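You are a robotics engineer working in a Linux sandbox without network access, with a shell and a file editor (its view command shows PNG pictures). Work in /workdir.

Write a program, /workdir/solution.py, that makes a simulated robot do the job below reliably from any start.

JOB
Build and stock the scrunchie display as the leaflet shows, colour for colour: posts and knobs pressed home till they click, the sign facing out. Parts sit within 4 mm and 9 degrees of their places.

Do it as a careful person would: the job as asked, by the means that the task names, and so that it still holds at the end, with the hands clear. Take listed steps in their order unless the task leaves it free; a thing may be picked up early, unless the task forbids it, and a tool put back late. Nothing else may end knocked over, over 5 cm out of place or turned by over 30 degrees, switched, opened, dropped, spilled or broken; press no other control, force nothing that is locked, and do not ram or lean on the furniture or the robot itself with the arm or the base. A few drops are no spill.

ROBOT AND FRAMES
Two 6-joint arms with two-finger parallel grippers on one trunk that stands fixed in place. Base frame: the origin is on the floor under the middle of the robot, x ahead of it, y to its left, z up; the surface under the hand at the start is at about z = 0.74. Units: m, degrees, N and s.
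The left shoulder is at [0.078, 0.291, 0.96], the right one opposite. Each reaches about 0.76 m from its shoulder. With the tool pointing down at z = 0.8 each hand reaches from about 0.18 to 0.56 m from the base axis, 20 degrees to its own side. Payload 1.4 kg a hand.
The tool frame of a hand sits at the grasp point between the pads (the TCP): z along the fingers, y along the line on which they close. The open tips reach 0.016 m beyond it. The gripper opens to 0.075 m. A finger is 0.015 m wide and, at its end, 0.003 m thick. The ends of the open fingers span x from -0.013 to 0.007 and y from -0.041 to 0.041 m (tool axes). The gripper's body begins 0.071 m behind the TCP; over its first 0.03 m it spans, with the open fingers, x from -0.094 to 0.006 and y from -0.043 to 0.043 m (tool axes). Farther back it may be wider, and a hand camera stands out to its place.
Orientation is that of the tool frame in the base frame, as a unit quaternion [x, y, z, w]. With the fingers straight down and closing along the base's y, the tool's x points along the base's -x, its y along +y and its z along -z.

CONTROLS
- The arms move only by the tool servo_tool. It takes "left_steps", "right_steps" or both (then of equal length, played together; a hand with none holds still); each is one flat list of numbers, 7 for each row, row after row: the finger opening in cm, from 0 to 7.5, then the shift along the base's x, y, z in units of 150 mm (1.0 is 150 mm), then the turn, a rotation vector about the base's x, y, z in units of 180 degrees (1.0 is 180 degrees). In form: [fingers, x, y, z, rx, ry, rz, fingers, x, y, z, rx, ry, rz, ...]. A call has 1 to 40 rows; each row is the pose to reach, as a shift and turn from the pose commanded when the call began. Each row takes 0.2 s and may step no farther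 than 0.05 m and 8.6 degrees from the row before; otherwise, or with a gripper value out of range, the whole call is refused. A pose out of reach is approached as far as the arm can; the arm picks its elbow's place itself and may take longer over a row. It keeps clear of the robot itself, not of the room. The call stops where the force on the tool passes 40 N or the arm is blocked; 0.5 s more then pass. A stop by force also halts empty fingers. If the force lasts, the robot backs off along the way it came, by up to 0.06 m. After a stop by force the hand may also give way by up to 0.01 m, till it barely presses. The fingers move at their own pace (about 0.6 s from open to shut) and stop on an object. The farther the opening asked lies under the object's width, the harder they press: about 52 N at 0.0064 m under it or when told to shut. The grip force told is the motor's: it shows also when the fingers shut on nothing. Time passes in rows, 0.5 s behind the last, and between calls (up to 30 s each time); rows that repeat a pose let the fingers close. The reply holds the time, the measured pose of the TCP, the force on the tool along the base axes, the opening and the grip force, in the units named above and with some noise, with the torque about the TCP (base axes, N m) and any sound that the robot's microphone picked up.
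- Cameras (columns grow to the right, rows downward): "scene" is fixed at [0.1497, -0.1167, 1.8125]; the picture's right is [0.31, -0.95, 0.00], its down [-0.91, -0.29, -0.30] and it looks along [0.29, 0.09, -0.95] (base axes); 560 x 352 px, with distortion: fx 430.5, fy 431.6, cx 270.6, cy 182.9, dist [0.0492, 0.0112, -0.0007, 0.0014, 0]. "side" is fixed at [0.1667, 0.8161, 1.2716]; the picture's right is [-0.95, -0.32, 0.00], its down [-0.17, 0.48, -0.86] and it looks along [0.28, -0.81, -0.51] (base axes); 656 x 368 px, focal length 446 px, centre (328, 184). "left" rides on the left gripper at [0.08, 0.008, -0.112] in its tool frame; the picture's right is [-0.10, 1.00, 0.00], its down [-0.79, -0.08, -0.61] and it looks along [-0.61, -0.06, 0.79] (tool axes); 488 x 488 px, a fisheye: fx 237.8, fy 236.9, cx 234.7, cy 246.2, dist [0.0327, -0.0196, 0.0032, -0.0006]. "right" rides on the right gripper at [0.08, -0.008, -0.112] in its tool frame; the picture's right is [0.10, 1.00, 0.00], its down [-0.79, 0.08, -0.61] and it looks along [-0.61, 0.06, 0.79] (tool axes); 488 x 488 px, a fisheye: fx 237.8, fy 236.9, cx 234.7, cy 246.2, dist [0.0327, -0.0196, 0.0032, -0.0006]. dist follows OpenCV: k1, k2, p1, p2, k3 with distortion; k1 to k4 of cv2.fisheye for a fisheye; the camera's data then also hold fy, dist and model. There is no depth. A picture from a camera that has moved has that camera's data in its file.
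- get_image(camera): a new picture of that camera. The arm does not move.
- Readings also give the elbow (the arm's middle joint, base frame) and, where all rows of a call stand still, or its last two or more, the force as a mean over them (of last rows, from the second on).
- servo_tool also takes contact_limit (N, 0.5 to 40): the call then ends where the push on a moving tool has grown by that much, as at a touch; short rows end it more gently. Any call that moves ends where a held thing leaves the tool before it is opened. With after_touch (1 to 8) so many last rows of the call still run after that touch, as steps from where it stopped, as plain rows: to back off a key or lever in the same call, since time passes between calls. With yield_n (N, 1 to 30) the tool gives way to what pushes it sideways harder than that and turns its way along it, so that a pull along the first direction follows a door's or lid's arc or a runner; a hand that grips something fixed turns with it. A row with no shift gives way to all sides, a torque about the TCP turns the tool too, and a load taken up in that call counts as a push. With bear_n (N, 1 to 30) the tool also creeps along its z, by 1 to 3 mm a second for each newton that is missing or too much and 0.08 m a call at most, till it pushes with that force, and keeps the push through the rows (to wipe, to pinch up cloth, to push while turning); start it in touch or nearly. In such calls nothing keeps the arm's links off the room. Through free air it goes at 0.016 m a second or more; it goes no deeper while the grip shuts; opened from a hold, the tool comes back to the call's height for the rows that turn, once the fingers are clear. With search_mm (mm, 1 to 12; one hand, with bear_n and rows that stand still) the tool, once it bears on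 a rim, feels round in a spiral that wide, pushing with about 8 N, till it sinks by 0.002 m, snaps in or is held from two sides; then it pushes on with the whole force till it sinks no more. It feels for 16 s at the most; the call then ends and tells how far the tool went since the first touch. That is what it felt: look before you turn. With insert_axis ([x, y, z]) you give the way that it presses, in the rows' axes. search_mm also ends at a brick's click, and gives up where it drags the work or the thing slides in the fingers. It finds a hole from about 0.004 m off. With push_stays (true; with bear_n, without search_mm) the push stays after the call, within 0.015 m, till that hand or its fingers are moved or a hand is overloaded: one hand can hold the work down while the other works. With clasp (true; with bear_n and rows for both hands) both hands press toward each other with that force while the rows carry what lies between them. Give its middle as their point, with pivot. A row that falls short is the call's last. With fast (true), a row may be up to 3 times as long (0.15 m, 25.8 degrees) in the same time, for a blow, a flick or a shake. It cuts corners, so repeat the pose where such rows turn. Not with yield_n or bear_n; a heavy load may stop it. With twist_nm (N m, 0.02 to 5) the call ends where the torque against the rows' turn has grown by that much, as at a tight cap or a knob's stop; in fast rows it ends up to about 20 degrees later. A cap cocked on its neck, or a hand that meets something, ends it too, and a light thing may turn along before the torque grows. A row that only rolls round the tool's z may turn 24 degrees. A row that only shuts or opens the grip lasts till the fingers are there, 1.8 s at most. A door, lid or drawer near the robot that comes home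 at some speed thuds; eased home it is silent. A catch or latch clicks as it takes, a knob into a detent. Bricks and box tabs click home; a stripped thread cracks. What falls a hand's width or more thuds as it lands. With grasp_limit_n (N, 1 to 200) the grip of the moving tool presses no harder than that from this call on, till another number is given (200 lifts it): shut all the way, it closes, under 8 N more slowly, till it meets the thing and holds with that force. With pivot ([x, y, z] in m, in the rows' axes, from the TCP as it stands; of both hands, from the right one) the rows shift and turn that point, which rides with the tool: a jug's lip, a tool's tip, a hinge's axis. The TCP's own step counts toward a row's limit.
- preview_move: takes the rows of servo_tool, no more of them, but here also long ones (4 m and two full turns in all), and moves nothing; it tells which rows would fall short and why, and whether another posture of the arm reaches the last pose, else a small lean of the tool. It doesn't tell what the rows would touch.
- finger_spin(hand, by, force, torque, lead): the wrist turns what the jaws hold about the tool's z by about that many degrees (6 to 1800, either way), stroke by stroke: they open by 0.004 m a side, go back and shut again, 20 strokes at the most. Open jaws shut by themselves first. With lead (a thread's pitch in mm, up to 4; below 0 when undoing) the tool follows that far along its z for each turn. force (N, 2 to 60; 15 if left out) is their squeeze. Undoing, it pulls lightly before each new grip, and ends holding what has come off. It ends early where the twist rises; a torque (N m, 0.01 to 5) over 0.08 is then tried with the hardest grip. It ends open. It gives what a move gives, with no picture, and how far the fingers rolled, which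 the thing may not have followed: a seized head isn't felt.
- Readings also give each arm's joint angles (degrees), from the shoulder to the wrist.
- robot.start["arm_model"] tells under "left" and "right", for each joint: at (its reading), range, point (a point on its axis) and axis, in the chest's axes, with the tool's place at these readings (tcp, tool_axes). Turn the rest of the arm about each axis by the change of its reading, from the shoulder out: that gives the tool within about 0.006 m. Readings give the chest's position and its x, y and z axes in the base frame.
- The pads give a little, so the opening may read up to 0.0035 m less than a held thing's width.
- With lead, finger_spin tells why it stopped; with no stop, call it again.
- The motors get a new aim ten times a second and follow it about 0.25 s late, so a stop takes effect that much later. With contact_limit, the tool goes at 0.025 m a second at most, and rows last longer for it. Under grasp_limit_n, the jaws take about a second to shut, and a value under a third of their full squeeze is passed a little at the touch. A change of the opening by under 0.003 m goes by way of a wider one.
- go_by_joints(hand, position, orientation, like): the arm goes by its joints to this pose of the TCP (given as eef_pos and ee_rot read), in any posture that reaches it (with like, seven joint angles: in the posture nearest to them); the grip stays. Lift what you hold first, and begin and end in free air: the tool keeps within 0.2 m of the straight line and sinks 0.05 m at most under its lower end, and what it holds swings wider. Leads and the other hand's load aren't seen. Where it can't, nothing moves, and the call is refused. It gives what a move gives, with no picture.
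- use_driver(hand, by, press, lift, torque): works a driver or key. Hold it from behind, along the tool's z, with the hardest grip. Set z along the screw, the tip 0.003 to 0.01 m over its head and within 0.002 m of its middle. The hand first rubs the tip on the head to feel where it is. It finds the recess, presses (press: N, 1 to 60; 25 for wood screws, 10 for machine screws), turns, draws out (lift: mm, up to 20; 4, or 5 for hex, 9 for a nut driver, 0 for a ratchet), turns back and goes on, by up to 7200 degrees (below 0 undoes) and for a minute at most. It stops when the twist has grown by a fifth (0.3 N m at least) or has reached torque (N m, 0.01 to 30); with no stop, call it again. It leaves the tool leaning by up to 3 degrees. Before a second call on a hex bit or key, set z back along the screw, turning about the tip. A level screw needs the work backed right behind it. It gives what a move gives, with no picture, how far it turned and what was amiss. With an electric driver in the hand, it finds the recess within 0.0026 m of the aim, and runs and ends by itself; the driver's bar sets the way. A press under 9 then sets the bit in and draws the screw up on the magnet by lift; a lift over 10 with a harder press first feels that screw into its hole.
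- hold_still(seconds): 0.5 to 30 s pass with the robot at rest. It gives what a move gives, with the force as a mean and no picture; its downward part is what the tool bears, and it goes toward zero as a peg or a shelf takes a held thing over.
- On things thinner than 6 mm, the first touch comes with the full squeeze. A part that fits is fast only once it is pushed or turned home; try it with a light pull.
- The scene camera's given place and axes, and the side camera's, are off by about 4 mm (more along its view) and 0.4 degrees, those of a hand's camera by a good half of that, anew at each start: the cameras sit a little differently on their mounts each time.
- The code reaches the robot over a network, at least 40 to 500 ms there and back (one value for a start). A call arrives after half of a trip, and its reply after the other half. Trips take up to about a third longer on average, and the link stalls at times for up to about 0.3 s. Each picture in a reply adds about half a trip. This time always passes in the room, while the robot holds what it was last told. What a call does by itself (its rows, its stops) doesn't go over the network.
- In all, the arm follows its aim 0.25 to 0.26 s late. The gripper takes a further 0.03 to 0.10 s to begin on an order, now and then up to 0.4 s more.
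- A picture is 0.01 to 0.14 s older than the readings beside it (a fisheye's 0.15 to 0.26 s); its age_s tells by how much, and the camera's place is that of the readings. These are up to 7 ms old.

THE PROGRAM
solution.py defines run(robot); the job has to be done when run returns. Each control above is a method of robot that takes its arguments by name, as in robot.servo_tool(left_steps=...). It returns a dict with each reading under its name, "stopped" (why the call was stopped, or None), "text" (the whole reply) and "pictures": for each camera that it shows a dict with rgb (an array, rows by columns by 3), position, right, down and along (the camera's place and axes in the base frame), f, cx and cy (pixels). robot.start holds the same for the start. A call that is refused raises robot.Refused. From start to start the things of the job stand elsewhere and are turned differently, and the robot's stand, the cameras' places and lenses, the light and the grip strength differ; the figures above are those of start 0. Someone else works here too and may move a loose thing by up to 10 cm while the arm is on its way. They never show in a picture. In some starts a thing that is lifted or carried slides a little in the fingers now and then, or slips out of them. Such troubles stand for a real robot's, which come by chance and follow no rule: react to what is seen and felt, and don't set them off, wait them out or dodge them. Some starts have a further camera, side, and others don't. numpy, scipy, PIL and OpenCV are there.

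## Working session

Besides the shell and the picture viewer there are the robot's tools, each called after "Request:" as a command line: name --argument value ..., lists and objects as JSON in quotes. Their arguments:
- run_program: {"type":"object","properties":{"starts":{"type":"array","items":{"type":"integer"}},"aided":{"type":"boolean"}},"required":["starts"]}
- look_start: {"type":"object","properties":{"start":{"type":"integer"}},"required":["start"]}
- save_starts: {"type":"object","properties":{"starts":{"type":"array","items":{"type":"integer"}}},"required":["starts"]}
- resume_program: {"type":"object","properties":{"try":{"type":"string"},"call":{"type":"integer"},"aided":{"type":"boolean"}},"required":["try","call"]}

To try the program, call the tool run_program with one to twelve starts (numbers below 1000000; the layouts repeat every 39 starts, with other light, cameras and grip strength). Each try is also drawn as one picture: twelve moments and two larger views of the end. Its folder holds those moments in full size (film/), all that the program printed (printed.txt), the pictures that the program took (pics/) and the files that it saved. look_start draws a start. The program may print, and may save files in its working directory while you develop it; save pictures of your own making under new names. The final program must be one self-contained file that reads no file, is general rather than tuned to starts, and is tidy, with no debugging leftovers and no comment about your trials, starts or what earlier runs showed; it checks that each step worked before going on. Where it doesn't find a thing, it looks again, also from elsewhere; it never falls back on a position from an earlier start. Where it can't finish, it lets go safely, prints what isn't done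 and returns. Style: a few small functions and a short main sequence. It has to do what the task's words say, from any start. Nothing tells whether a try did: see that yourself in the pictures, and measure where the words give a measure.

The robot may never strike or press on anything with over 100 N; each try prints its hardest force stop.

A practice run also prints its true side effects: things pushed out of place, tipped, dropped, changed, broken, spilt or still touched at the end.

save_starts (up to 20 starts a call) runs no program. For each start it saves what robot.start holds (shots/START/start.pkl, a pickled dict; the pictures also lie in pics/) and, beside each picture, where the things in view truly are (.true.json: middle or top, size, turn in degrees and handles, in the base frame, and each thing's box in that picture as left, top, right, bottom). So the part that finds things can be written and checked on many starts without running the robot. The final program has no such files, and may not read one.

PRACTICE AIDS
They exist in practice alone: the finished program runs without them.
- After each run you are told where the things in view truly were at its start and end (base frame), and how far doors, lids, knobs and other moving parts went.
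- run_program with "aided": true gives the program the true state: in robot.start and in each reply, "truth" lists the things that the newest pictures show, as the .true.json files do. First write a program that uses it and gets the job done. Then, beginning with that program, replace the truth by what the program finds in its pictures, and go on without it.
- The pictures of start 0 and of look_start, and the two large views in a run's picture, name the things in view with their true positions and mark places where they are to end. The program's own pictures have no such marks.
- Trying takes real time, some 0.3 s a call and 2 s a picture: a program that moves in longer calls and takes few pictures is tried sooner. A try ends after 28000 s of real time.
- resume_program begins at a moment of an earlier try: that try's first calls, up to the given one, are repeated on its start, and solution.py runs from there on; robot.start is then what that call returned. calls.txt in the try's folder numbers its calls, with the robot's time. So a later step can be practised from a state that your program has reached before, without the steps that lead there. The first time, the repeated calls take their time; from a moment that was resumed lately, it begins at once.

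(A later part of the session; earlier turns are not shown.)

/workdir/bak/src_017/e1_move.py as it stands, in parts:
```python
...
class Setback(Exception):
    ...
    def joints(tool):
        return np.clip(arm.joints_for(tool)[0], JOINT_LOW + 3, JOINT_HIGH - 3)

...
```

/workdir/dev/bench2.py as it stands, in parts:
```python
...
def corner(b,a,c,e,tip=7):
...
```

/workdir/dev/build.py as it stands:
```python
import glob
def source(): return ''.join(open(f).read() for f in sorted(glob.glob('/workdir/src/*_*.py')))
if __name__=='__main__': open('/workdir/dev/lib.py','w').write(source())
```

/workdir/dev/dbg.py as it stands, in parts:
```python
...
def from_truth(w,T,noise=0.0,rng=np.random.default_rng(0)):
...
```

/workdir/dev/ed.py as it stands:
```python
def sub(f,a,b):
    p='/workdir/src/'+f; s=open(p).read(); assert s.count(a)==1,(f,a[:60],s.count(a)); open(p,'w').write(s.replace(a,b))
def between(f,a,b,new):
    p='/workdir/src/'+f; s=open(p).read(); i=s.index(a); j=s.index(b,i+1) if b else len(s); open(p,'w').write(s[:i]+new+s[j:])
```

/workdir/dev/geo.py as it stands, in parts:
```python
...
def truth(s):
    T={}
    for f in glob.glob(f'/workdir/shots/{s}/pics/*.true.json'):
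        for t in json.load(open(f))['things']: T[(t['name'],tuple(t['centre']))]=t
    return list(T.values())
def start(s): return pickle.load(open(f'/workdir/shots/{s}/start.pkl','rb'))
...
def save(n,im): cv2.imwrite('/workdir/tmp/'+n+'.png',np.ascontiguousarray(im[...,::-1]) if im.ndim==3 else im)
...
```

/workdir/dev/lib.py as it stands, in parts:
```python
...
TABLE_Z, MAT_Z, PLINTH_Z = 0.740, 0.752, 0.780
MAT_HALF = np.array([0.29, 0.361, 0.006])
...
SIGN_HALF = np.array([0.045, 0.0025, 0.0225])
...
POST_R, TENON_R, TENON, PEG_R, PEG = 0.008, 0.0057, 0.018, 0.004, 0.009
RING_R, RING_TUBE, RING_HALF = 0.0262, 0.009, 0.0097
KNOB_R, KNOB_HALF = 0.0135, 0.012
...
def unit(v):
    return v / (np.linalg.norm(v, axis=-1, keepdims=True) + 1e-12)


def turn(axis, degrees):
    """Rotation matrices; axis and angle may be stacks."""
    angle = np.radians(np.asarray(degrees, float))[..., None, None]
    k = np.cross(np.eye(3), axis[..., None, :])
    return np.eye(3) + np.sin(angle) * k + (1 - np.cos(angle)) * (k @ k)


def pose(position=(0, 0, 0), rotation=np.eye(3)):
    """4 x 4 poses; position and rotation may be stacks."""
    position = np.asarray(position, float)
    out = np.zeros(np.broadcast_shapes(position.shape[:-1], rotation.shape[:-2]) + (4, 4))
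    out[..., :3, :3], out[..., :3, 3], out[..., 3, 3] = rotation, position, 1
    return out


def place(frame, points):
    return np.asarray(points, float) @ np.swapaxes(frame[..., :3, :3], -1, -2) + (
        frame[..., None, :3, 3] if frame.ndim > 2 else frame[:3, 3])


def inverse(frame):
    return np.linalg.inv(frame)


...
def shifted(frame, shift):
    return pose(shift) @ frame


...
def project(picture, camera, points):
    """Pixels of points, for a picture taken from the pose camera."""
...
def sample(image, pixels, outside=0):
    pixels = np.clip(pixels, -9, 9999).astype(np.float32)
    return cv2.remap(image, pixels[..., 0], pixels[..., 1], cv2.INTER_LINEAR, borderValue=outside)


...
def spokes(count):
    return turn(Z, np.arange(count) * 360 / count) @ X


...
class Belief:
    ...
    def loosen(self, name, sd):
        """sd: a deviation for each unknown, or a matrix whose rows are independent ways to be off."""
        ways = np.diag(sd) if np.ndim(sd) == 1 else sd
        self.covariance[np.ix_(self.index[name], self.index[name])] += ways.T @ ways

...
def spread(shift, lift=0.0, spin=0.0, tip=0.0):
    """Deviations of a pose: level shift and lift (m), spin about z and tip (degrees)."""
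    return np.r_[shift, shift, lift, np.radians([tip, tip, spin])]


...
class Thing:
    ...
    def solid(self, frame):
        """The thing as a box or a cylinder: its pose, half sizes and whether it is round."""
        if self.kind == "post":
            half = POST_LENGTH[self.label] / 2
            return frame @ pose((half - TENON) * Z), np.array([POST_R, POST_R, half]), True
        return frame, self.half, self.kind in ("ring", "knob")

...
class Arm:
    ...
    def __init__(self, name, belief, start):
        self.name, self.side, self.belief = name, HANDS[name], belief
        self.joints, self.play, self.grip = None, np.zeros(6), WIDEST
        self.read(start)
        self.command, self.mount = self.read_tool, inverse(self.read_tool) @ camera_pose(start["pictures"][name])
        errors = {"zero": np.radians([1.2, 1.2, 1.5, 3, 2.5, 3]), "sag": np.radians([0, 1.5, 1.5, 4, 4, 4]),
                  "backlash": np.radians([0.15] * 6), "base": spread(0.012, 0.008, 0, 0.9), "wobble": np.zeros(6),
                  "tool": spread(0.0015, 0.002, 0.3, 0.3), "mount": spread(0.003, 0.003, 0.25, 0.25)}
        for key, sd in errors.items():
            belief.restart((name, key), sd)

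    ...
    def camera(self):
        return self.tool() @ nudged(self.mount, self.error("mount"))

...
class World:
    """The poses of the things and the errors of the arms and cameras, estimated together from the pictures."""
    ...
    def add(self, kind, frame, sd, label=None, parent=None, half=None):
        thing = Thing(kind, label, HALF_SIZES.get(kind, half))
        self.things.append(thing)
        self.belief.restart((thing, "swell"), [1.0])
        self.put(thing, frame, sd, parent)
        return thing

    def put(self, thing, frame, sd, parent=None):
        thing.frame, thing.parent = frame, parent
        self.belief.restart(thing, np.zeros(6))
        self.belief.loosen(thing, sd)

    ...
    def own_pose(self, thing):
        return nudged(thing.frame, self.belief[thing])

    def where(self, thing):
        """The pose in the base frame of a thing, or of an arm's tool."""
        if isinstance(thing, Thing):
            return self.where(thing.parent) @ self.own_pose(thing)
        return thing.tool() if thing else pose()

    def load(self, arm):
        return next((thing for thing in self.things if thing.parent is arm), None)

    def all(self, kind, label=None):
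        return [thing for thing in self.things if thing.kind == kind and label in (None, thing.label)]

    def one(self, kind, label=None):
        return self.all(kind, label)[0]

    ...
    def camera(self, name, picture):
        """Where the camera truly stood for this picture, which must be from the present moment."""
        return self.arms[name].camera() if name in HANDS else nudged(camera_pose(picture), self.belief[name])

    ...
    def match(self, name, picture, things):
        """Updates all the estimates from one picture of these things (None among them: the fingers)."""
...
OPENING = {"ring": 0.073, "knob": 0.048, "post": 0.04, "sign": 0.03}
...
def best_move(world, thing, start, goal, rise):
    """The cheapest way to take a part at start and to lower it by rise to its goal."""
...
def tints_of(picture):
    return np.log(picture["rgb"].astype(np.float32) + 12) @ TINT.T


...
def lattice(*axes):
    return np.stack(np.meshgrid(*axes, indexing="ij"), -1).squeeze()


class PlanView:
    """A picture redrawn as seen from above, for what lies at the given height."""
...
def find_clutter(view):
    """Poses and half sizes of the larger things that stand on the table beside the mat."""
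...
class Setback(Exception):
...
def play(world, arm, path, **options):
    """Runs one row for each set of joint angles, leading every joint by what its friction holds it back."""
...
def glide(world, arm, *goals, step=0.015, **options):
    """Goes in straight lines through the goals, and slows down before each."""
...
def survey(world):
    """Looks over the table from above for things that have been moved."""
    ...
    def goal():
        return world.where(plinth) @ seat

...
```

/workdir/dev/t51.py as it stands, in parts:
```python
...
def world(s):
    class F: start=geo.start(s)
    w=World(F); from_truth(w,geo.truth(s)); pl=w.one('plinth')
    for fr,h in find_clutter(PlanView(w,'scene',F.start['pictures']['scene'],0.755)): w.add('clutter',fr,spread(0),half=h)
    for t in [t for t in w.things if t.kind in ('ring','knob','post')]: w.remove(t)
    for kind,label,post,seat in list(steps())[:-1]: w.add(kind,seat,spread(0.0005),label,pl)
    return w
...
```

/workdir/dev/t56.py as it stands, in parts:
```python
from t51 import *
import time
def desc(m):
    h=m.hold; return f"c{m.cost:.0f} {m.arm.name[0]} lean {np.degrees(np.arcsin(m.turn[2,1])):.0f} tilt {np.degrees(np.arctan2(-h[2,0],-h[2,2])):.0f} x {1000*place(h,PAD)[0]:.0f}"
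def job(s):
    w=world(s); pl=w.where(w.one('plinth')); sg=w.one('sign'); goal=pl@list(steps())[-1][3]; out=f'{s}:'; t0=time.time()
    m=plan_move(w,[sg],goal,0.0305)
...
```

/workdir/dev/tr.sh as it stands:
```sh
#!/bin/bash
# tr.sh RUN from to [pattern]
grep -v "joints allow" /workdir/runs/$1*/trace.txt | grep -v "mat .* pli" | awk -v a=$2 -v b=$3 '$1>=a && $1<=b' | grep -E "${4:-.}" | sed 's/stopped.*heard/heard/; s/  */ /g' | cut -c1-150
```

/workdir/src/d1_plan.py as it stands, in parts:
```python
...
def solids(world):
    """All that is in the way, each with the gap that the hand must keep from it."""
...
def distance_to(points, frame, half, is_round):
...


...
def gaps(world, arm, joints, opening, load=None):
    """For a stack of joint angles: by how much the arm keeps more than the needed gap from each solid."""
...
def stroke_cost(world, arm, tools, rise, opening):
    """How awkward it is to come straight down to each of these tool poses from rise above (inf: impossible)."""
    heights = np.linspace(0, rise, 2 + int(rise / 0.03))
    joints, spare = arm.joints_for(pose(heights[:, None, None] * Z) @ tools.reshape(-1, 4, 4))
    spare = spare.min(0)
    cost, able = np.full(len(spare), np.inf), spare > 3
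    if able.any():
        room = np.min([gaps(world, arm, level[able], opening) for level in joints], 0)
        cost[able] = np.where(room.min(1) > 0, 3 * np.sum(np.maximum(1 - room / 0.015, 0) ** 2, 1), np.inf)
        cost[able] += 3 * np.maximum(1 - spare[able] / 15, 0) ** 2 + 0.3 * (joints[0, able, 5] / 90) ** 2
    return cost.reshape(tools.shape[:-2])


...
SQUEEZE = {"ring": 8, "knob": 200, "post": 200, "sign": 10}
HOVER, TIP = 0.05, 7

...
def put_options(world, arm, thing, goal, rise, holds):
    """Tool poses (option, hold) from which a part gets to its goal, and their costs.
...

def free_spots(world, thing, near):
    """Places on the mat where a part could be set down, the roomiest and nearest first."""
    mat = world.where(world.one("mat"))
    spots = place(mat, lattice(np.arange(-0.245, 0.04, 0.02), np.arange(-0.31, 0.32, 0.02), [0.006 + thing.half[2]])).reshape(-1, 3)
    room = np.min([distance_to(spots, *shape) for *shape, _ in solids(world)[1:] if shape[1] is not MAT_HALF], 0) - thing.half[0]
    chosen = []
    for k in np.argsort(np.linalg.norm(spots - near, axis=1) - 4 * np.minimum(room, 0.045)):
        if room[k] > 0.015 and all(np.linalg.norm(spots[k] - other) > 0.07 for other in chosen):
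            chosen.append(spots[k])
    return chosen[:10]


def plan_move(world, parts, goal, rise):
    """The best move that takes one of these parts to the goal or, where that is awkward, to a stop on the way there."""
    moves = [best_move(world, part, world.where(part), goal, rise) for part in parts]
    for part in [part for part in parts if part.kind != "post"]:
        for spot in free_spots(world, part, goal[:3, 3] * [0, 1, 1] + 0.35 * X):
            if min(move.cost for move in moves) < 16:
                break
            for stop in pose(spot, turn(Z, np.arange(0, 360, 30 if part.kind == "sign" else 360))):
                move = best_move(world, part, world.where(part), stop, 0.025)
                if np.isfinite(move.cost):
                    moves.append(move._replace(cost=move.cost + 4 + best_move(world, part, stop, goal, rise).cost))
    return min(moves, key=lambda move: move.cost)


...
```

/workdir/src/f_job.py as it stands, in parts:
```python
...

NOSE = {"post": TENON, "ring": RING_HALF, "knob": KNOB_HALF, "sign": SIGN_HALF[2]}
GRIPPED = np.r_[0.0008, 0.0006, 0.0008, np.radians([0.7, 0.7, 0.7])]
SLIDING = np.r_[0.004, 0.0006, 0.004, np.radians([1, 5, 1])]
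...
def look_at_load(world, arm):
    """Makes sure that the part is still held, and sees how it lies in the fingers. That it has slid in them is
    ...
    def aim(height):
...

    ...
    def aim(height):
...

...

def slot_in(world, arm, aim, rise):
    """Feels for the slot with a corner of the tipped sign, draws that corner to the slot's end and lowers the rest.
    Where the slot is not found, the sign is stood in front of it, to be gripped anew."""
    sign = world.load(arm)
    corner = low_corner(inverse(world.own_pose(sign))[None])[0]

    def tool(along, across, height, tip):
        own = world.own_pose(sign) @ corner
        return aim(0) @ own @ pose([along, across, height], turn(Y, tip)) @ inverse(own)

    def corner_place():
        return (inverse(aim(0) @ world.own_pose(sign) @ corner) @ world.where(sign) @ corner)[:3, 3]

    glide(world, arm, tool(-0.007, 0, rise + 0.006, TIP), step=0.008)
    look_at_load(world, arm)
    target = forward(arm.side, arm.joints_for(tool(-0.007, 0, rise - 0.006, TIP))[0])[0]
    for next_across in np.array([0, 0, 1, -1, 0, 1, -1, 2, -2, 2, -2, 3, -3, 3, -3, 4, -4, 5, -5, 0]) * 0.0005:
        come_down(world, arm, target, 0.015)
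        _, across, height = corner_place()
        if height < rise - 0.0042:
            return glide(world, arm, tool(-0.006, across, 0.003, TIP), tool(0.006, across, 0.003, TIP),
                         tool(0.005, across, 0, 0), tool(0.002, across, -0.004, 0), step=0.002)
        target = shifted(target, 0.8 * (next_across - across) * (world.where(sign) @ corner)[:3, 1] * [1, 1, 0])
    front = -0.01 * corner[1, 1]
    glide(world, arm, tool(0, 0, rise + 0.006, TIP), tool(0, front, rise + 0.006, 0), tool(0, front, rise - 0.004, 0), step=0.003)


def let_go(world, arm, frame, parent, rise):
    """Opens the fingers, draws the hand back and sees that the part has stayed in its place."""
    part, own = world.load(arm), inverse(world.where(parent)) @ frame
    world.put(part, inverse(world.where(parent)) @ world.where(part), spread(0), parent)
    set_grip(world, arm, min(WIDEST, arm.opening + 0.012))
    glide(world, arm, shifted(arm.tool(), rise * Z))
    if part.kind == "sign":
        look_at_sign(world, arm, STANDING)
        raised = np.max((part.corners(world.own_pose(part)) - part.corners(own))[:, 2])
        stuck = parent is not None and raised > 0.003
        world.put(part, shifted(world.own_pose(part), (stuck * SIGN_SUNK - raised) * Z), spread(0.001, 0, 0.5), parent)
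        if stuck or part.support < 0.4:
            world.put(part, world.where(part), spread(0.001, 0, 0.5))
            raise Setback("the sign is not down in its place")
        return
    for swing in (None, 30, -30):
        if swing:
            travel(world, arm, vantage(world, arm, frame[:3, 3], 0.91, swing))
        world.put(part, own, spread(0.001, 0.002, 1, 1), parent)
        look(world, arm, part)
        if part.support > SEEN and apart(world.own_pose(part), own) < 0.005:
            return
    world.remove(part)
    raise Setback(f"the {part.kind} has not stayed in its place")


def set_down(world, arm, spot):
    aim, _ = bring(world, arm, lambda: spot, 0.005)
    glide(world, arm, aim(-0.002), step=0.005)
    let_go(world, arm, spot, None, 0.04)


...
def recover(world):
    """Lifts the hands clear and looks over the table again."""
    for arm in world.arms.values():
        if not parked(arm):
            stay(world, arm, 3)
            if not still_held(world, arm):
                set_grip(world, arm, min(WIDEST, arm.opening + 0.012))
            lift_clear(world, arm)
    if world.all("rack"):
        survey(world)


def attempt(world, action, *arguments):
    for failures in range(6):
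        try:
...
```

Request:
run_program --starts '[29,14,3,25]' --aided true

```text
start 29: the program ran to its end; ended at 229 s after 97 calls; force stops 0; side effects: none; picture: runs/026_start29/film.png
truly, at the start (base frame, m): display plinth middle [0.497, 0.184, 0.766], turned 179.0 degrees; pink sample scrunchie middle [0.4, 0.399, 0.762], turned 86.0 degrees; green sample scrunchie middle [0.377, -0.093, 0.762], turned -180.0 degrees; green sample scrunchie middle [0.389, 0.027, 0.762], turned -151.0 degrees; cream sample scrunchie middle [0.596, 0.03, 0.762], turned 9.0 degrees; pink sample scrunchie middle [0.712, 0.379, 0.762], turned 29.0 degrees; gold sample scrunchie middle [0.482, -0.07, 0.762], turned 42.0 degrees; gold sample scrunchie middle [0.507, 0.397, 0.762], turned 143.0 degrees; green sample scrunchie middle [0.677, -0.229, 0.762], turned -34.0 degrees; cream sample scrunchie middle [0.517, 0.488, 0.75], turned 39.0 degrees; name sign middle [0.667, -0.045, 0.778], turned -90.0 degrees; short post middle [0.667, 0.12, 0.79], turned -90.0 degrees; post knob middle [0.575, -0.227, 0.764], turned -33.0 degrees; tall post middle [0.667, 0.06, 0.81], turned -90.0 degrees; post knob middle [0.504, -0.174, 0.764], turned -157.0 degrees; medium post middle [0.667, 0.18, 0.8], turned -90.0 degrees
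truly, at the end (base frame, m): display plinth middle [0.497, 0.184, 0.766], turned 179.0 degrees; pink sample scrunchie middle [0.4, 0.399, 0.762], turned 86.0 degrees; green sample scrunchie middle [0.377, -0.093, 0.762], turned -180.0 degrees; green sample scrunchie middle [0.389, 0.027, 0.762], turned -151.0 degrees; cream sample scrunchie middle [0.596, 0.03, 0.762], turned 9.0 degrees; pink sample scrunchie middle [0.712, 0.379, 0.762], turned 29.0 degrees; gold sample scrunchie middle [0.482, -0.07, 0.762], turned 42.0 degrees; gold sample scrunchie middle [0.507, 0.397, 0.762], turned 143.0 degrees; green sample scrunchie middle [0.677, -0.229, 0.762], turned -34.0 degrees; cream sample scrunchie middle [0.517, 0.488, 0.75], turned 39.0 degrees; name sign middle [0.497, 0.221, 0.792], turned 179.0 degrees; short post middle [0.667, 0.12, 0.79], turned -90.0 degrees; post knob middle [0.575, -0.227, 0.764], turned -33.0 degrees; tall post middle [0.667, 0.06, 0.81], turned -90.0 degrees; post knob middle [0.504, -0.174, 0.764], turned -157.0 degrees; medium post middle [0.667, 0.18, 0.8], turned -90.0 degrees
calls 97 real 317

start 14: the program ran to its end; ended at 219 s after 95 calls; force stops 0; side effects: none; picture: runs/026_start14/film.png
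truly, at the start (base frame, m): display plinth middle [0.48, 0.004, 0.766], turned 92.0 degrees; pink sample scrunchie middle [0.545, 0.409, 0.756], turned 90.0 degrees; green sample scrunchie middle [0.308, 0.009, 0.762], turned 174.0 degrees; green sample scrunchie middle [0.413, 0.396, 0.76], turned -55.0 degrees; cream sample scrunchie middle [0.289, -0.296, 0.762], turned 171.0 degrees; pink sample scrunchie middle [0.541, 0.25, 0.762], turned -177.0 degrees; gold sample scrunchie middle [0.301, -0.143, 0.762], turned -60.0 degrees; gold sample scrunchie middle [0.33, 0.095, 0.762], turned -94.0 degrees; green sample scrunchie middle [0.551, -0.29, 0.762], turned 149.0 degrees; cream sample scrunchie middle [0.282, 0.217, 0.762], turned -100.0 degrees; name sign middle [0.567, -0.095, 0.778], turned -90.0 degrees; short post middle [0.567, 0.07, 0.79], turned -90.0 degrees; post knob middle [0.367, -0.308, 0.764], turned -44.0 degrees; tall post middle [0.567, 0.01, 0.81], turned -90.0 degrees; post knob middle [0.438, -0.314, 0.764], turned -160.0 degrees; medium post middle [0.567, 0.13, 0.8], turned -90.0 degrees
truly, at the end (base frame, m): display plinth middle [0.48, 0.004, 0.766], turned 92.0 degrees; pink sample scrunchie middle [0.545, 0.409, 0.756], turned 90.0 degrees; green sample scrunchie middle [0.308, 0.009, 0.762], turned 174.0 degrees; green sample scrunchie middle [0.413, 0.397, 0.76], turned -55.0 degrees; cream sample scrunchie middle [0.289, -0.296, 0.762], turned 171.0 degrees; pink sample scrunchie middle [0.541, 0.25, 0.762], turned -177.0 degrees; gold sample scrunchie middle [0.301, -0.143, 0.762], turned -60.0 degrees; gold sample scrunchie middle [0.33, 0.095, 0.762], turned -94.0 degrees; green sample scrunchie middle [0.551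, -0.29, 0.762], turned 149.0 degrees; cream sample scrunchie middle [0.282, 0.217, 0.762], turned -100.0 degrees; name sign middle [0.517, 0.005, 0.792], turned 91.0 degrees; short post middle [0.567, 0.07, 0.79], turned -90.0 degrees; post knob middle [0.367, -0.308, 0.764], turned -44.0 degrees; tall post middle [0.567, 0.01, 0.81], turned -90.0 degrees; post knob middle [0.438, -0.314, 0.764], turned -160.0 degrees; medium post middle [0.567, 0.13, 0.8], turned -90.0 degrees
calls 95 real 286

start 3: the program ran to its end; ended at 144 s after 66 calls; force stops 0; side effects: none; picture: runs/026_start3/film.png
truly, at the start (base frame, m): display plinth middle [0.438, -0.062, 0.766], turned 102.0 degrees; pink sample scrunchie middle [0.316, 0.165, 0.762], turned 93.0 degrees; green sample scrunchie middle [0.286, -0.055, 0.762], turned 29.0 degrees; green sample scrunchie middle [0.311, 0.306, 0.762], turned -138.0 degrees; cream sample scrunchie middle [0.329, -0.289, 0.762], turned 9.0 degrees; pink sample scrunchie middle [0.436, 0.265, 0.762], turned -11.0 degrees; gold sample scrunchie middle [0.355, -0.417, 0.75], turned -92.0 degrees; gold sample scrunchie middle [0.573, 0.304, 0.762], turned -149.0 degrees; green sample scrunchie middle [0.566, -0.378, 0.762], turned 70.0 degrees; cream sample scrunchie middle [0.466, 0.385, 0.75], turned 71.0 degrees; name sign middle [0.567, -0.145, 0.778], turned -90.0 degrees; short post middle [0.567, 0.02, 0.79], turned -90.0 degrees; post knob middle [0.598, -0.224, 0.764], turned 66.0 degrees; tall post middle [0.567, -0.04, 0.81], turned -90.0 degrees; post knob middle [0.314, -0.202, 0.764], turned 169.0 degrees; medium post middle [0.567, 0.08, 0.8], turned -90.0 degrees
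truly, at the end (base frame, m): display plinth middle [0.438, -0.062, 0.766], turned 102.0 degrees; pink sample scrunchie middle [0.316, 0.165, 0.762], turned 93.0 degrees; green sample scrunchie middle [0.286, -0.055, 0.762], turned 29.0 degrees; green sample scrunchie middle [0.311, 0.306, 0.762], turned -138.0 degrees; cream sample scrunchie middle [0.329, -0.289, 0.762], turned 9.0 degrees; pink sample scrunchie middle [0.436, 0.265, 0.762], turned -11.0 degrees; gold sample scrunchie middle [0.355, -0.417, 0.75], turned -92.0 degrees; gold sample scrunchie middle [0.573, 0.304, 0.762], turned -149.0 degrees; green sample scrunchie middle [0.566, -0.378, 0.762], turned 70.0 degrees; cream sample scrunchie middle [0.466, 0.385, 0.75], turned 71.0 degrees; name sign middle [0.475, -0.055, 0.792], turned 102.0 degrees; short post middle [0.567, 0.02, 0.79], turned -90.0 degrees; post knob middle [0.598, -0.224, 0.764], turned 66.0 degrees; tall post middle [0.567, -0.04, 0.81], turned -90.0 degrees; post knob middle [0.314, -0.202, 0.764], turned 169.0 degrees; medium post middle [0.567, 0.08, 0.8], turned -90.0 degrees
calls 66 real 198

start 25: the program ran to its end; ended at 110 s after 58 calls; force stops 0; side effects: stand sign is still touched; picture: runs/026_start25/film.png
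truly, at the start (base frame, m): display plinth middle [0.524, 0.107, 0.766], turned -89.0 degrees; pink sample scrunchie middle [0.332, 0.29, 0.762], turned 176.0 degrees; green sample scrunchie middle [0.339, 0.033, 0.762], turned -8.0 degrees; green sample scrunchie middle [0.48, 0.469, 0.75], turned -62.0 degrees; cream sample scrunchie middle [0.328, -0.191, 0.762], turned -20.0 degrees; pink sample scrunchie middle [0.644, 0.374, 0.762], turned 20.0 degrees; gold sample scrunchie middle [0.317, -0.111, 0.762], turned -97.0 degrees; gold sample scrunchie middle [0.393, 0.114, 0.762], turned -157.0 degrees; green sample scrunchie middle [0.629, -0.14, 0.762], turned 28.0 degrees; cream sample scrunchie middle [0.441, 0.277, 0.762], turned -90.0 degrees; name sign middle [0.617, -0.045, 0.778], turned -90.0 degrees; short post middle [0.617, 0.12, 0.79], turned -90.0 degrees; post knob middle [0.435, -0.017, 0.764], turned 157.0 degrees; tall post middle [0.617, 0.06, 0.81], turned -90.0 degrees; post knob middle [0.619, -0.23, 0.764], turned 30.0 degrees; medium post middle [0.617, 0.18, 0.8], turned -90.0 degrees
truly, at the end (base frame, m): display plinth middle [0.524, 0.107, 0.766], turned -89.0 degrees; pink sample scrunchie middle [0.332, 0.29, 0.762], turned 176.0 degrees; green sample scrunchie middle [0.339, 0.033, 0.762], turned -8.0 degrees; green sample scrunchie middle [0.48, 0.469, 0.75], turned -62.0 degrees; cream sample scrunchie middle [0.328, -0.191, 0.762], turned -20.0 degrees; pink sample scrunchie middle [0.644, 0.374, 0.762], turned 20.0 degrees; gold sample scrunchie middle [0.317, -0.111, 0.762], turned -97.0 degrees; gold sample scrunchie middle [0.393, 0.114, 0.762], turned -157.0 degrees; green sample scrunchie middle [0.629, -0.14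, 0.762], turned 28.0 degrees; cream sample scrunchie middle [0.441, 0.277, 0.762], turned -90.0 degrees; name sign middle [0.211, -0.504, 0.945], turned 135.0 degrees; short post middle [0.617, 0.12, 0.79], turned -90.0 degrees; post knob middle [0.435, -0.017, 0.764], turned 157.0 degrees; tall post middle [0.617, 0.06, 0.81], turned -90.0 degrees; post knob middle [0.619, -0.23, 0.764], turned 30.0 degrees; medium post middle [0.617, 0.18, 0.8], turned -90.0 degrees
52 Setback: the hand cannot get the sign to its place
58 Setback: the hand cannot get the sign to its place
calls 58 real 149
```

```bash
cd /workdir/dev; for s in 29 14 3 25; do echo == $s; ./tr.sh 026_start$s/ 33 200 "plan_move|come_down|slot|sig |PRINT|text" | cut -c1-130; done; sed -i 's|/workdir/runs/$1\*/trace.txt|/workdir/runs/$1/trace.txt|' tr.sh
```

```text
== 29
== 14
== 3
== 25grep: /workdir/runs/026_start29/*/trace.txt: No such file or directory
grep: /workdir/runs/026_start14/*/trace.txt: No such file or directory
grep: /workdir/runs/026_start3/*/trace.txt: No such file or directory
grep: /workdir/runs/026_start25/*/trace.txt: No such file or directory
```

```bash
cd /workdir/dev; for s in 29 14 3 25; do echo == $s; ./tr.sh 026_start$s 33 200 "plan_move|come_down|slot|sig |PRINT|text" | cut -c1-130; done
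```

```text
== 29
 34 plan_move sign None at [ 0.668 -0.05 0.778] cost 23.7 right tilt 40 relay
 38 right sig 0.81/1.0 [ 0.4 -0.7 0.2][-0.2 0. 0. ] err [ 1.5 -5.4 0.2] tilt 0/0
 41 right sig 0.82/1.0 [-0.6 0.3 0.1][ 0. 0. -0.1] err [ 1. -5.1 0.3] tilt 0/0
 44 right sig 0.78/1.0 [0.1 0.1 0. ][ 0. -0.2 0.1] err [ 1. -4.9 0.4] tilt 0/0
 50 right sig 0.62/0.4 [-1. 0.2 -0.1][ 0. 0.9 -0.3] err [ 1.4 -4.9 -6.9] tilt 22/24
 53 right sig 0.69/0.4 [ 0.2 -0. 0.2][0.6 0.1 0.3] err [ 0.4 -2.3 -5.9] tilt 3/1
 60 right sig 0.87/1.0 [1. 0.1 3.4][-0.1 0.2 -0. ] err [ 1.7 -2.9 -0.7] tilt 0/0
 60 plan_move sign None at [0.5 0.044 0.774] cost 1.2 left tilt 30 direct
 65 left sig 0.81/1.0 [-0.8 -0.5 0. ][ 0. 0. -0.] err [ 0.9 -3.4 0.3] tilt 0/0
 68 left sig 0.76/1.0 [ 1. -0. -0.][ 0. -0. -0.3] err [ 1.9 -3.4 0.3] tilt 0/0
 71 left sig 0.76/1.0 [ 0.1 0.1 -0. ][ 0. -0. 0.] err [ 2. -3.3 0.3] tilt 0/0
 79 left sig 0.81/0.5 [-0.3 -0.5 -0.2][-0. -0. 0.8] err [ 1.7 -3.5 -0.7] tilt 0/1
 82 left sig 0.77/0.6 [-0.1 0.4 -0.3][-0. -0.3 0.2] err [ 2.4 -2.6 1.2] tilt 1/0
 83 slot [ 3.6 0.1 21.6][-0. -7.4 0.2] F [-0.6, -0.7, -0.4] lag [-0.6 0.4 -1.4]
 85 left sig 0.86/0.6 [-0.9 -0.1 -0.4][-0.1 -0.1 -0.3] err [ 1.5 -3.2 0.5] tilt 6/7
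 86 come_down [-7.7 0.2 9.6]
 87 come_down [-8.5 -1.7 9.6]
 88 come_down [-7.6 0.1 9.5]
 89 come_down [-6.9 0.6 9.5]
 90 come_down [-8.2 0.1 3.4]
 91 slot [-1.2 0.6 1.6][ 0.2 0. -0. ] F [3.3, 0.2, 3.0] lag [ 0.8 0.1 -3.8]
 97 left sig 0.81/1.0 [ 0.6 -0.5 -2. ][ 0.4 0.2 -0.1] err [ 3.8 -3.6 -0.4] tilt 0/0
== 14
 34 plan_move sign None at [ 0.57 -0.097 0.778] cost 7.3 right tilt 50 relay
 37 right sig 0.83/1.0 [1.6 0. 0.6][ 0.1 0.1 -0. ] err [ 5. -1.7 0.6] tilt 0/0
 40 right sig 0.80/1.0 [-1. -0.1 0.1][-0.1 0.2 -0.4] err [ 3.8 -1.8 0.7] tilt 0/0
 43 right sig 0.76/1.0 [-0. 0.3 0.4][-0.2 -0.1 0.1] err [ 3.8 -1.6 1.1] tilt 0/0
 52 right sig 0.84/0.5 [0. 0.2 0.3][-0.1 0.5 -0.3] err [ 4.4 -2.8 0.4] tilt 0/1
 56 right sig 0.87/0.5 [0. 0.3 0.2][-0. 0. -0.3] err [ 1.9 -1.9 0.7] tilt 1/0
 63 right sig 0.85/1.0 [ 0.9 0.7 -2.9][-0.8 1. 0.1] err [ 3.1 -1.9 -2.3] tilt 0/1
 63 plan_move sign None at [0.419 0.22 0.774] cost 1.5 left tilt 40 direct
 68 left sig 0.86/1.0 [-4.7 -2.3 0.1][ 0. 0. -0.2] err [-1.6 -4.2 -0.3] tilt 0/1
 71 left sig 0.70/1.0 [2.2 1.4 0. ][ 0. 0. -0.3] err [ 0.7 -2.8 -0.3] tilt 0/1
 74 left sig 0.77/1.0 [1.2 0.8 0. ][-0. 0. -0.2] err [ 1.9 -2.2 -0.3] tilt 0/1
 80 left sig 0.86/0.5 [ 0.2 -0.3 0. ][0.1 0. 0.1] err [ 4.5 -3.3 -2.3] tilt 1/1
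 83 left sig 0.86/0.5 [ 0.4 -0. 0. ][-0. -0.3 -0.1] err [ 5.1 -8.8 -3.1] tilt 1/1
 84 slot [-3.4 1.9 18.1][0.3 6.7 0.1] F [1.8, -1.5, -0.1] lag [2.2 0.1 6.3]
 86 left sig 0.86/0.5 [-0. -0. 0.1][ 0. -0. -0.] err [ 4.7 -9.2 -2.7] tilt 7/7
 87 come_down [-7.5 0.9 7.2]
 88 come_down [-8.1 0.1 4.3]
 89 slot [-2.9 -0.7 0.5][-0.2 1.2 -0.3] F [1.1, -0.9, 0.8] lag [ 1. 2.9 -6. ]
 95 left sig 0.82/0.9 [0.3 1.8 0.2][1.2 0.2 0.1] err [ 5.8 -5.6 0.6] tilt 0/0
== 3
 34 plan_move sign None at [ 0.568 -0.142 0.778] cost 2.4 right tilt -10 direct
 37 right sig 0.83/1.0 [ 1.1 -0.4 0.6][0. 0. 0.] err [1.8 2.4 0.6] tilt 0/0
 40 right sig 0.85/1.0 [-0.9 -0.2 0.1][ 0. -0.1 0. ] err [1. 2.2 0.6] tilt 0/0
 43 right sig 0.84/1.0 [-0. 0.1 -0. ][ 0.1 -0.1 0.1] err [0.9 2.3 0.6] tilt 0/0
 49 right sig 0.76/0.4 [ 0.3 -0.2 0. ][0.1 0.3 0.1] err [ 1.2 3.2 -0.5] tilt 0/0
 53 right sig 0.86/0.4 [ 0.2 -0.2 -0. ][ 0.1 -0. 0.1] err [ 0.2 3.5 -0.7] tilt 1/1
 54 slot [ 4. 0.2 19.7][ 0.3 -6.9 -0. ] F [1.7, 1.6, 0.1] lag [1.1 0. 3.8]
 56 right sig 0.86/0.4 [-0. 0. 0.][ 0.1 0. -0.1] err [ 0.1 3.6 -1.1] tilt 7/7
 57 come_down [-6.6 -1.3 7.5]
 58 come_down [-8.4 1.2 7.9]
 59 come_down [-7.3 -0.6 2.4]
 60 slot [-0.2 0. -1.2][ 0.1 -0.5 -0.1] F [-2.2, -2.7, 1.5] lag [ 0.7 0.7 -4.9]
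 66 right sig 0.84/1.0 [ 0.2 -0.8 -2.1][-0.3 0. 0. ] err [-0.5 2.7 -3.3] tilt 0/0
== 25
 33 plan_move sign None at [ 0.623 -0.048 0.778] cost 13.4 right tilt 40 direct
 37 right sig 0.77/1.0 [-0.2 -0.4 -0.1][ 0. -0. -0.] err [ 6.2 -3.3 -0.1] tilt 0/0
 40 right sig 0.81/1.0 [0.2 0.6 0.1][0. 0. 0.] err [ 6.6 -2.6 0.1] tilt 0/0
 43 right sig 0.78/1.0 [0.1 0.2 0.1][ 0. -0.1 0.1] err [ 6.8 -2.5 0.2] tilt 0/0
 52 right sig 0.36/0.4 [ 0.1 -0.2 -0.2][ 0.3 0.2 -0.9] err [ 7.6 -2.2 -0.9] tilt 18/21
 52 PRINT Setback: the hand cannot get the sign to its place
 58 PRINT Setback: the hand cannot get the sign to its place
```

```bash
cd /workdir/dev; export OMP_NUM_THREADS=1 OPENBLAS_NUM_THREADS=1; python - <<'E'
from ed import *
between('d1_plan.py','    cost, able = np.full(len(spare)','    return cost.reshape','''    cost, able = np.full(len(spare), np.inf), spare > 0.5
    if able.any():
        room, spare = np.min([gaps(world, arm, level[able], opening) for level in joints], 0), spare[able]
        cost[able] = (3 * np.sum(np.maximum(1 - room / 0.015, 0) ** 2, 1) + 3 * np.maximum(1 - spare / 15, 0) ** 2
                      + 0.3 * (joints[0, able, 5] / 90) ** 2 + 10 * np.maximum(3 - spare, 0)
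                      + np.where(room.min(1) > -0.003, 10000 * np.maximum(-room.min(1), 0), np.inf))
''')
between('d1_plan.py','def free_spots','def plan_move','''def free_spots(world, thing, near):
    """Places on the mat where a part could be set down, the roomiest and nearest first; for each, the part's poses."""
    mat, radius = world.where(world.one("mat")), thing.solid(pose())[1][0]
    grid = lattice(np.arange(-0.245, 0.04, 0.02), np.arange(-0.31, 0.32, 0.02), [MAT_HALF[2] + NOSE[thing.kind]])
    spots, chosen = place(mat, grid).reshape(-1, 3), []
    room = np.min([distance_to(spots, *shape) for *shape, _ in solids(world)[1:] if shape[1] is not MAT_HALF], 0) - radius
    for k in np.argsort(np.linalg.norm(spots - near, axis=1) - 4 * np.minimum(room, 0.045)):
        if room[k] > 0.015 and all(np.linalg.norm(spots[k] - other) > 0.07 for other in chosen):
            chosen.append(spots[k])
    return [pose(spot, turn(Z, np.arange(0, 360, 30 if thing.kind == "sign" else 360))) for spot in chosen[:10]]


''')
sub('d1_plan.py','''for stop in pose(spot, turn(Z, np.arange(0, 360, 30 if part.kind == "sign" else 360))):''','for stop in spot:')
sub('f_job.py','NOSE = {"post": TENON, "ring": RING_HALF, "knob": KNOB_HALF, "sign": SIGN_HALF[2]}\n','')
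sub('d1_plan.py','HOVER, TIP','NOSE = {"post": TENON, "ring": RING_HALF, "knob": KNOB_HALF, "sign": SIGN_HALF[2]}\nHOVER, TIP')
sub('f_job.py','''def slot_in(''','''def touch_down(world, arm, tool):
    """Stands the held part on the surface that it should meet at this tool pose, and so learns how far it sticks out."""
    part = world.load(arm)
    glide(world, arm, shifted(tool, 0.006 * Z), shifted(tool, -(0.011 if part.kind == "sign" else 0.002) * Z), step=0.004)
    play(world, arm, [arm.joints])
    if part.kind == "sign":
        part.frame = shifted(part.frame, ((tool - arm.tool())[2, 3] - 0.001) * tool[2, :3])


def slot_in(''')
sub('f_job.py','''    glide(world, arm, tool(-0.007, 0, rise + 0.006, TIP), step=0.008)
    look_at_load(world, arm)
''','''    front = -0.01 * corner[1, 1]
    touch_down(world, arm, tool(0, front, rise, 0))
    glide(world, arm, tool(0, front, rise + 0.008, 0), tool(-0.007, 0, rise + 0.006, TIP), step=0.008)
    look_at_load(world, arm)
''')
between('f_job.py','''    front = -0.01 * corner[1, 1]
    glide(world, arm, tool(0, 0, rise + 0.006, TIP), tool(0, front''','def let_go','''    glide(world, arm, tool(0, 0, rise + 0.008, TIP))
    touch_down(world, arm, tool(0, front, rise, 0))


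''')
sub('f_job.py','''    glide(world, arm, aim(-0.002), step=0.005)
    let_go(world, arm, spot, None, 0.04)
''','''    touch_down(world, arm, aim(0))
    let_go(world, arm, spot, None, 0.04)


def put_aside(world, arm):
    """Sets the held part down on the mat, wherever that is easiest."""
    part = world.load(arm)
    spots = [stop for spot in free_spots(world, part, np.array([0.38, 0.15 * arm.side, MAT_Z])) for stop in spot]
    hold = inverse(world.own_pose(part))[None]
    set_down(world, arm, min(spots, key=lambda spot: put_options(world, arm, part, spot, 0.025, hold)[1].min()))
''')
sub('f_job.py','''    if world.all("rack"):
        survey(world)
''','''    if world.all("rack"):
        survey(world)
    for arm in world.arms.values():
        if world.load(arm) and world.load(arm).kind != "post":
            put_aside(world, arm)
''')
E
python build.py; python t56.py; cat > t59.py <<'E'
from dbg import *
from geo import save,grid
ims=[]
for s in (24,35,36):
    for f in sorted(glob.glob(f'../runs/016_start{s}/snap/*'))[-6:]:
        w,name,pic,T=pickle.load(open(f,'rb')); t=max([t for t in geo.truth(s) if 'knob' in t['name']],key=lambda t:t['tilt'])
        k=min(w.all('knob'),key=lambda k:np.linalg.norm(w.where(k)[:3,3]-t['centre'])); w.match(name,pic,[None,w.one('mat'),w.one('plinth'),w.one('rack')]); w.match(name,pic,[k])
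        cam=w.arms[name].camera(); c=w.where(k)[:3,3]; u=project(pic,cam,c); d=cam[:3,3]-c
        v=unit(d); ex=unit(np.cross(Z,v)); ey=np.cross(ex,v)
        g=c+lattice(np.linspace(-1,1,230),np.linspace(-1,1,230))[...,:1]*ey*0.02+lattice(np.linspace(-1,1,230),np.linspace(-1,1,230))[...,1:]*ex*0.02
        im=sample(pic['rgb'],project(pic,cam,g)); im=np.clip(im*1.7,0,255).astype(np.uint8)
        cv2.putText(im,f"az{np.degrees(np.arctan2(d[1],d[0])):.0f} el{np.degrees(np.arcsin(v[2])):.0f} d{np.linalg.norm(d)*1000:.0f}",(3,14),0,0.5,(255,0,0),1); ims.append(im)
save('a',grid(ims,6))
E
python t59.py
```

```text
1: c9 l lean 10 tilt 50 x -28
2: RELAY c8 r lean 0 tilt 50 x -5 to [ 0.3  -0.02] -90 t9 c3 r lean 0 tilt -10 x -28 c3 r lean 0 tilt -10 x -28
3: c8 r lean 5 tilt 0 x 16
9: c16 l lean 20 tilt 50 x -28
10: c8 r lean 10 tilt 30 x 28
11: c9 r lean 10 tilt 30 x 28
14: RELAY c8 r lean 5 tilt -10 x -5 to [0.34 0.  ] 60 t9 c2 r lean 0 tilt 40 x -28 c2 r lean 0 tilt 40 x -28
17: c9 r lean 10 tilt 30 x 28
18: c8 r lean 0 tilt 20 x -5
22: c10 r lean 15 tilt 30 x 28
24: c9 r lean 10 tilt 30 x 28
25: c13 r lean 15 tilt 30 x 28
29: RELAY c26 r lean 25 tilt 50 x 28 to [0.56 0.03] 180 t17 c4 l lean 0 tilt 30 x 28 c4 l lean 0 tilt 30 x 28
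30: c10 r lean 15 tilt 30 x 28
35: RELAY c7 r lean 0 tilt -10 x 5 to [0.27 0.06] 90 t12 c2 r lean 0 tilt 40 x -28 c2 r lean 0 tilt 40 x -28
37: c10 r lean 15 tilt 30 x 28
38: c14 r lean 5 tilt 10 x -28
```

View /workdir/tmp/a.png

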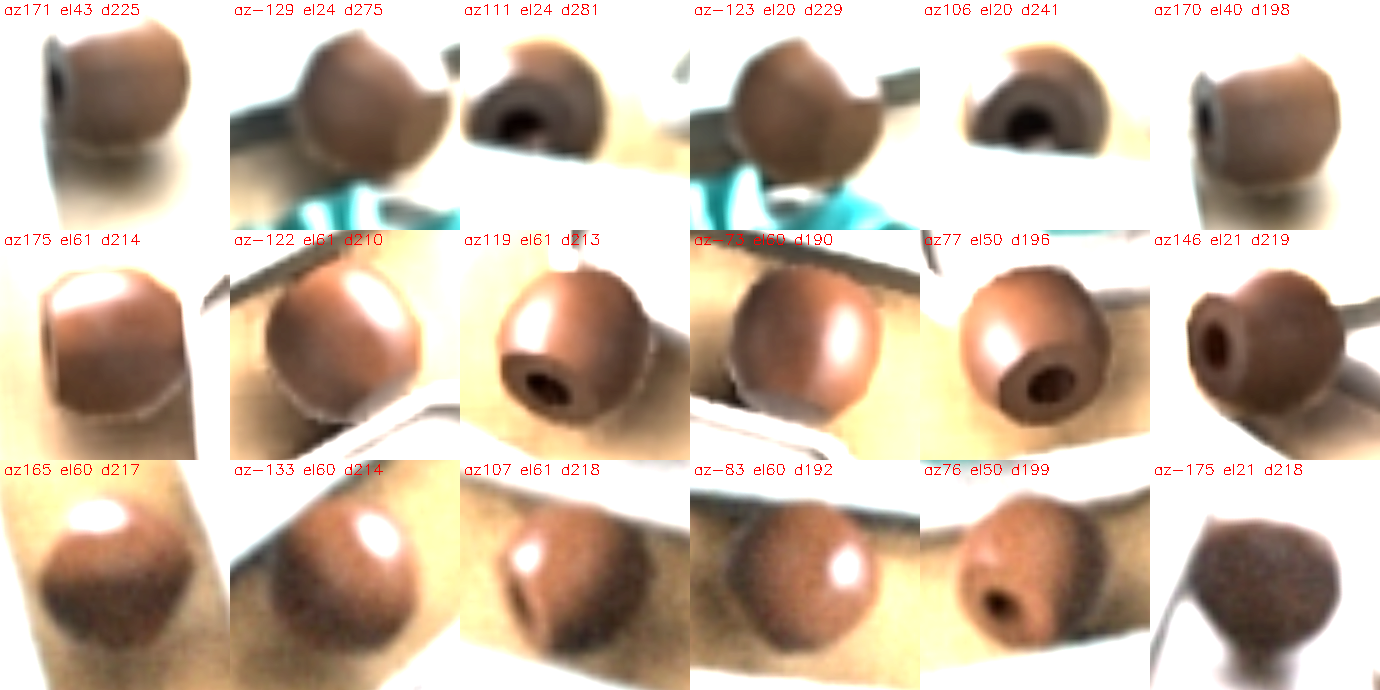

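```bash
cd /workdir/dev; export OMP_NUM_THREADS=1 OPENBLAS_NUM_THREADS=1; cat > t60.py <<'E'
from dbg import *
def find_hole(world, arm, picture, knob):
    centre, camera = world.where(knob)[:3, 3], arm.camera()
    yaws, tips = lattice(np.arange(0, 360, 5), np.arange(80, 121, 8)).reshape(-1, 2).T
    frames = pose(centre, turn(Z, yaws) @ turn(Y, tips))
    frames = frames[frames[:, :3, 2] @ unit(centre - camera[:3, 3]) > 0.35]
    if not len(frames): return 0,pose()
    base = np.vstack([spokes(12) * 0.002, spokes(12) * 0.0068]) - KNOB_HALF * Z
    light = sample(tints_of(picture)[..., 2].copy(), project(picture, camera, place(frames, base)))
    depth = np.sort(light[:, 12:], 1)[:, :3].mean(1) - light[:, :12].mean(1)
    return depth.max(), frames[depth.argmax()]
for s in (24,35,36):
    out=[]
    for f in sorted(glob.glob(f'../runs/016_start{s}/snap/*'))[-6:]:
        w,name,pic,T=pickle.load(open(f,'rb')); t=max([t for t in geo.truth(s) if 'knob' in t['name']],key=lambda t:t['tilt'])
        k=min(w.all('knob'),key=lambda k:np.linalg.norm(w.where(k)[:3,3]-t['centre'])); w.match(name,pic,[None,w.one('mat'),w.one('plinth'),w.one('rack')]); w.match(name,pic,[k])
        d,fr=find_hole(w,w.arms[name],pic,k); out.append(f"{d:.2f} az{np.degrees(np.arctan2(-fr[1,2],-fr[0,2])):.0f} t{np.degrees(np.arccos(fr[2,2])):.0f} s{k.support:.1f}")
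    print(s,' | '.join(out))
res=[]
for f in sorted(glob.glob('../runs/01[579]*/snap/*t.pkl'))+sorted(glob.glob('../runs/016*/snap/*t.pkl')):
    w,name,pic,T=pickle.load(open(f,'rb')); arm=w.arms[name]
    K=[k for k in w.all('knob') if not k.parent and np.linalg.norm(w.where(k)[:3,3]-arm.camera()[:3,3])<0.27 and unit(w.where(k)[:3,3]-arm.camera()[:3,3])@arm.camera()[:3,2]>0.7]
    K=[k for k in K if not any(t['tilt']>50 and np.linalg.norm(w.where(k)[:3,3]-t['centre'])<0.03 for t in geo.truth(int(f.split('start')[1].split('/')[0])))]
    if not K: continue
    w.match(name,pic,[None,w.one('mat'),w.one('plinth'),w.one('rack')])
    for k in K:
        w.belief.loosen(k,spread(0.002,0.001)); w.match(name,pic,[k])
        if k.support>0.55 and k.in_view>0.7: res.append((round(float(find_hole(w,arm,pic,k)[0]),2),f[8:]))
print(len(res),sorted(res)[::-1][:8])
E
time python t60.py
```

```text
24 0.26 az85 t120 s0.4 | 0.14 az170 t96 s0.3 | 0.58 az60 t96 s0.5 | 0.08 az-130 t80 s0.8 | 0.83 az100 t104 s0.7 | 0.38 az105 t104 s0.7
35 0.11 az155 t112 s0.7 | 0.15 az165 t120 s0.8 | 0.92 az95 t104 s0.8 | 0.07 az-125 t104 s0.8 | 0.77 az85 t104 s0.8 | 0.85 az100 t104 s0.8
36 0.09 az130 t112 s0.8 | 0.14 az165 t120 s0.7 | 0.35 az50 t104 s0.6 | 0.09 az-140 t112 s0.7 | 0.78 az50 t104 s0.7 | -0.00 az135 t88 s0.7
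113 [(0.22, '016_start36/snap/041_right.pkl'), (0.18, '017_start1/snap/107_left.pkl'), (0.17, '017_start1/snap/329_left.pkl'), (0.16, '015_start28/snap/247_right.pkl'), (0.15, '017_start5/snap/110_left.pkl'), (0.15, '017_start1/snap/332_left.pkl'), (0.14, '015_start7/snap/328_left.pkl'), (0.13, '017_start5/snap/370_right.pkl')]
real	1m0.130s
user	0m44.103s
sys	0m2.067s
```

```bash
cd /workdir/dev; export OMP_NUM_THREADS=1 OPENBLAS_NUM_THREADS=1; cat > t61.py <<'E'
from dbg import *
import lib,sys
def ang(h): return np.degrees(np.arctan2(-h[2,0],-h[2,2]))
for s,az in ((24,100),(35,95),(36,50)):
  for tip,op in ((98,0.048),(85,0.048),(75,0.048),(85,0.04),(75,0.04)):
    class F: start=geo.start(s)
    lib.OPENING['knob']=op
    w=World(F); T=geo.truth(s); from_truth(w,T)
    for fr,h in find_clutter(PlanView(w,'scene',F.start['pictures']['scene'],0.755)): w.add('clutter',fr,spread(0),half=h)
    t=max([t for t in T if 'knob' in t['name']],key=lambda t:t['tilt']); k=min(w.all('knob'),key=lambda k:np.linalg.norm(w.where(k)[:3,3]-t['centre']))
    w.put(k,pose(t['centre'],turn(Z,az+180)@turn(Y,tip)),spread(0.001))
    ms=[best_move(w,k,w.where(k),sp[0],0.025) for sp in free_spots(w,k,np.array([0.35,0,0.8]))]; m=min(ms,key=lambda m:m.cost)
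    P=w.where(k)@m.turn@m.hold
    print(s,tip,op,f"cost {m.cost:.1f} hold {ang(m.hold):.0f} toolz {P[:3,2].round(2)} y {P[:3,1].round(2)} to {m.goal[:2,3].round(2)}",np.round([m.cost for m in ms]))
E
python t61.py; python - <<'E'
import cv2,numpy as np,geo
ims=[]
for s,f in ((24,'035'),(35,'035'),(36,'035')):
    import pickle; w,name,pic,T=pickle.load(open(f'/workdir/runs/016_start{s}/snap/{f}_right.pkl','rb')); ims.append(cv2.resize(pic['rgb'][60:300,120:360],None,fx=2,fy=2,interpolation=cv2.INTER_CUBIC))
geo.save('a',np.hstack(ims))
E
```

```text
24 98 0.048 cost inf hold -50 toolz [-0.09  0.52  0.85] y [0.98 0.17 0.  ] to [ 0.35 -0.09] [inf inf inf inf inf inf inf inf inf inf]
24 85 0.048 cost inf hold -50 toolz [-0.12  0.7   0.71] y [0.98 0.17 0.  ] to [ 0.35 -0.09] [inf inf inf inf inf inf inf inf inf inf]
24 75 0.048 cost inf hold -50 toolz [-0.14  0.81  0.57] y [0.98 0.17 0.  ] to [ 0.35 -0.09] [inf inf inf inf inf inf inf inf inf inf]
24 85 0.04 cost inf hold -50 toolz [-0.12  0.7   0.71] y [0.98 0.17 0.  ] to [ 0.35 -0.09] [inf inf inf inf inf inf inf inf inf inf]
24 75 0.04 cost inf hold -50 toolz [-0.14  0.81  0.57] y [0.98 0.17 0.  ] to [ 0.35 -0.09] [inf inf inf inf inf inf inf inf inf inf]
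35 98 0.048 cost inf hold -50 toolz [-0.05  0.53  0.85] y [1.   0.09 0.  ] to [ 0.33 -0.06] [inf inf inf inf inf inf inf inf inf inf]
35 85 0.048 cost inf hold -50 toolz [-0.06  0.7   0.71] y [1.   0.09 0.  ] to [ 0.33 -0.06] [inf inf inf inf inf inf inf inf inf inf]
35 75 0.048 cost inf hold -50 toolz [-0.07  0.82  0.57] y [1.   0.09 0.  ] to [ 0.33 -0.06] [inf inf inf inf inf inf inf inf inf inf]
35 85 0.04 cost inf hold -50 toolz [-0.06  0.7   0.71] y [1.   0.09 0.  ] to [ 0.33 -0.06] [inf inf inf inf inf inf inf inf inf inf]
35 75 0.04 cost inf hold -50 toolz [-0.07  0.82  0.57] y [1.   0.09 0.  ] to [ 0.33 -0.06] [inf inf inf inf inf inf inf inf inf inf]
36 98 0.048 cost inf hold -50 toolz [0.34 0.41 0.85] y [ 0.77 -0.64  0.  ] to [ 0.3  -0.04] [inf inf inf inf inf inf inf inf inf inf]
36 85 0.048 cost inf hold -50 toolz [0.45 0.54 0.71] y [ 0.77 -0.64  0.  ] to [ 0.3  -0.04] [inf inf inf inf inf inf inf inf inf inf]
36 75 0.048 cost 53.1 hold -40 toolz [ 0.71  0.2  -0.67] y [-0.69  0.36 -0.62] to [ 0.36 -0.26] [inf inf inf 54. inf inf inf inf 53. inf]
36 85 0.04 cost inf hold -50 toolz [0.45 0.54 0.71] y [ 0.77 -0.64  0.  ] to [ 0.3  -0.04] [inf inf inf inf inf inf inf inf inf inf]
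36 75 0.04 cost inf hold -50 toolz [0.53 0.63 0.57] y [ 0.77 -0.64  0.  ] to [ 0.3  -0.04] [inf inf inf inf inf inf inf inf inf inf]
```

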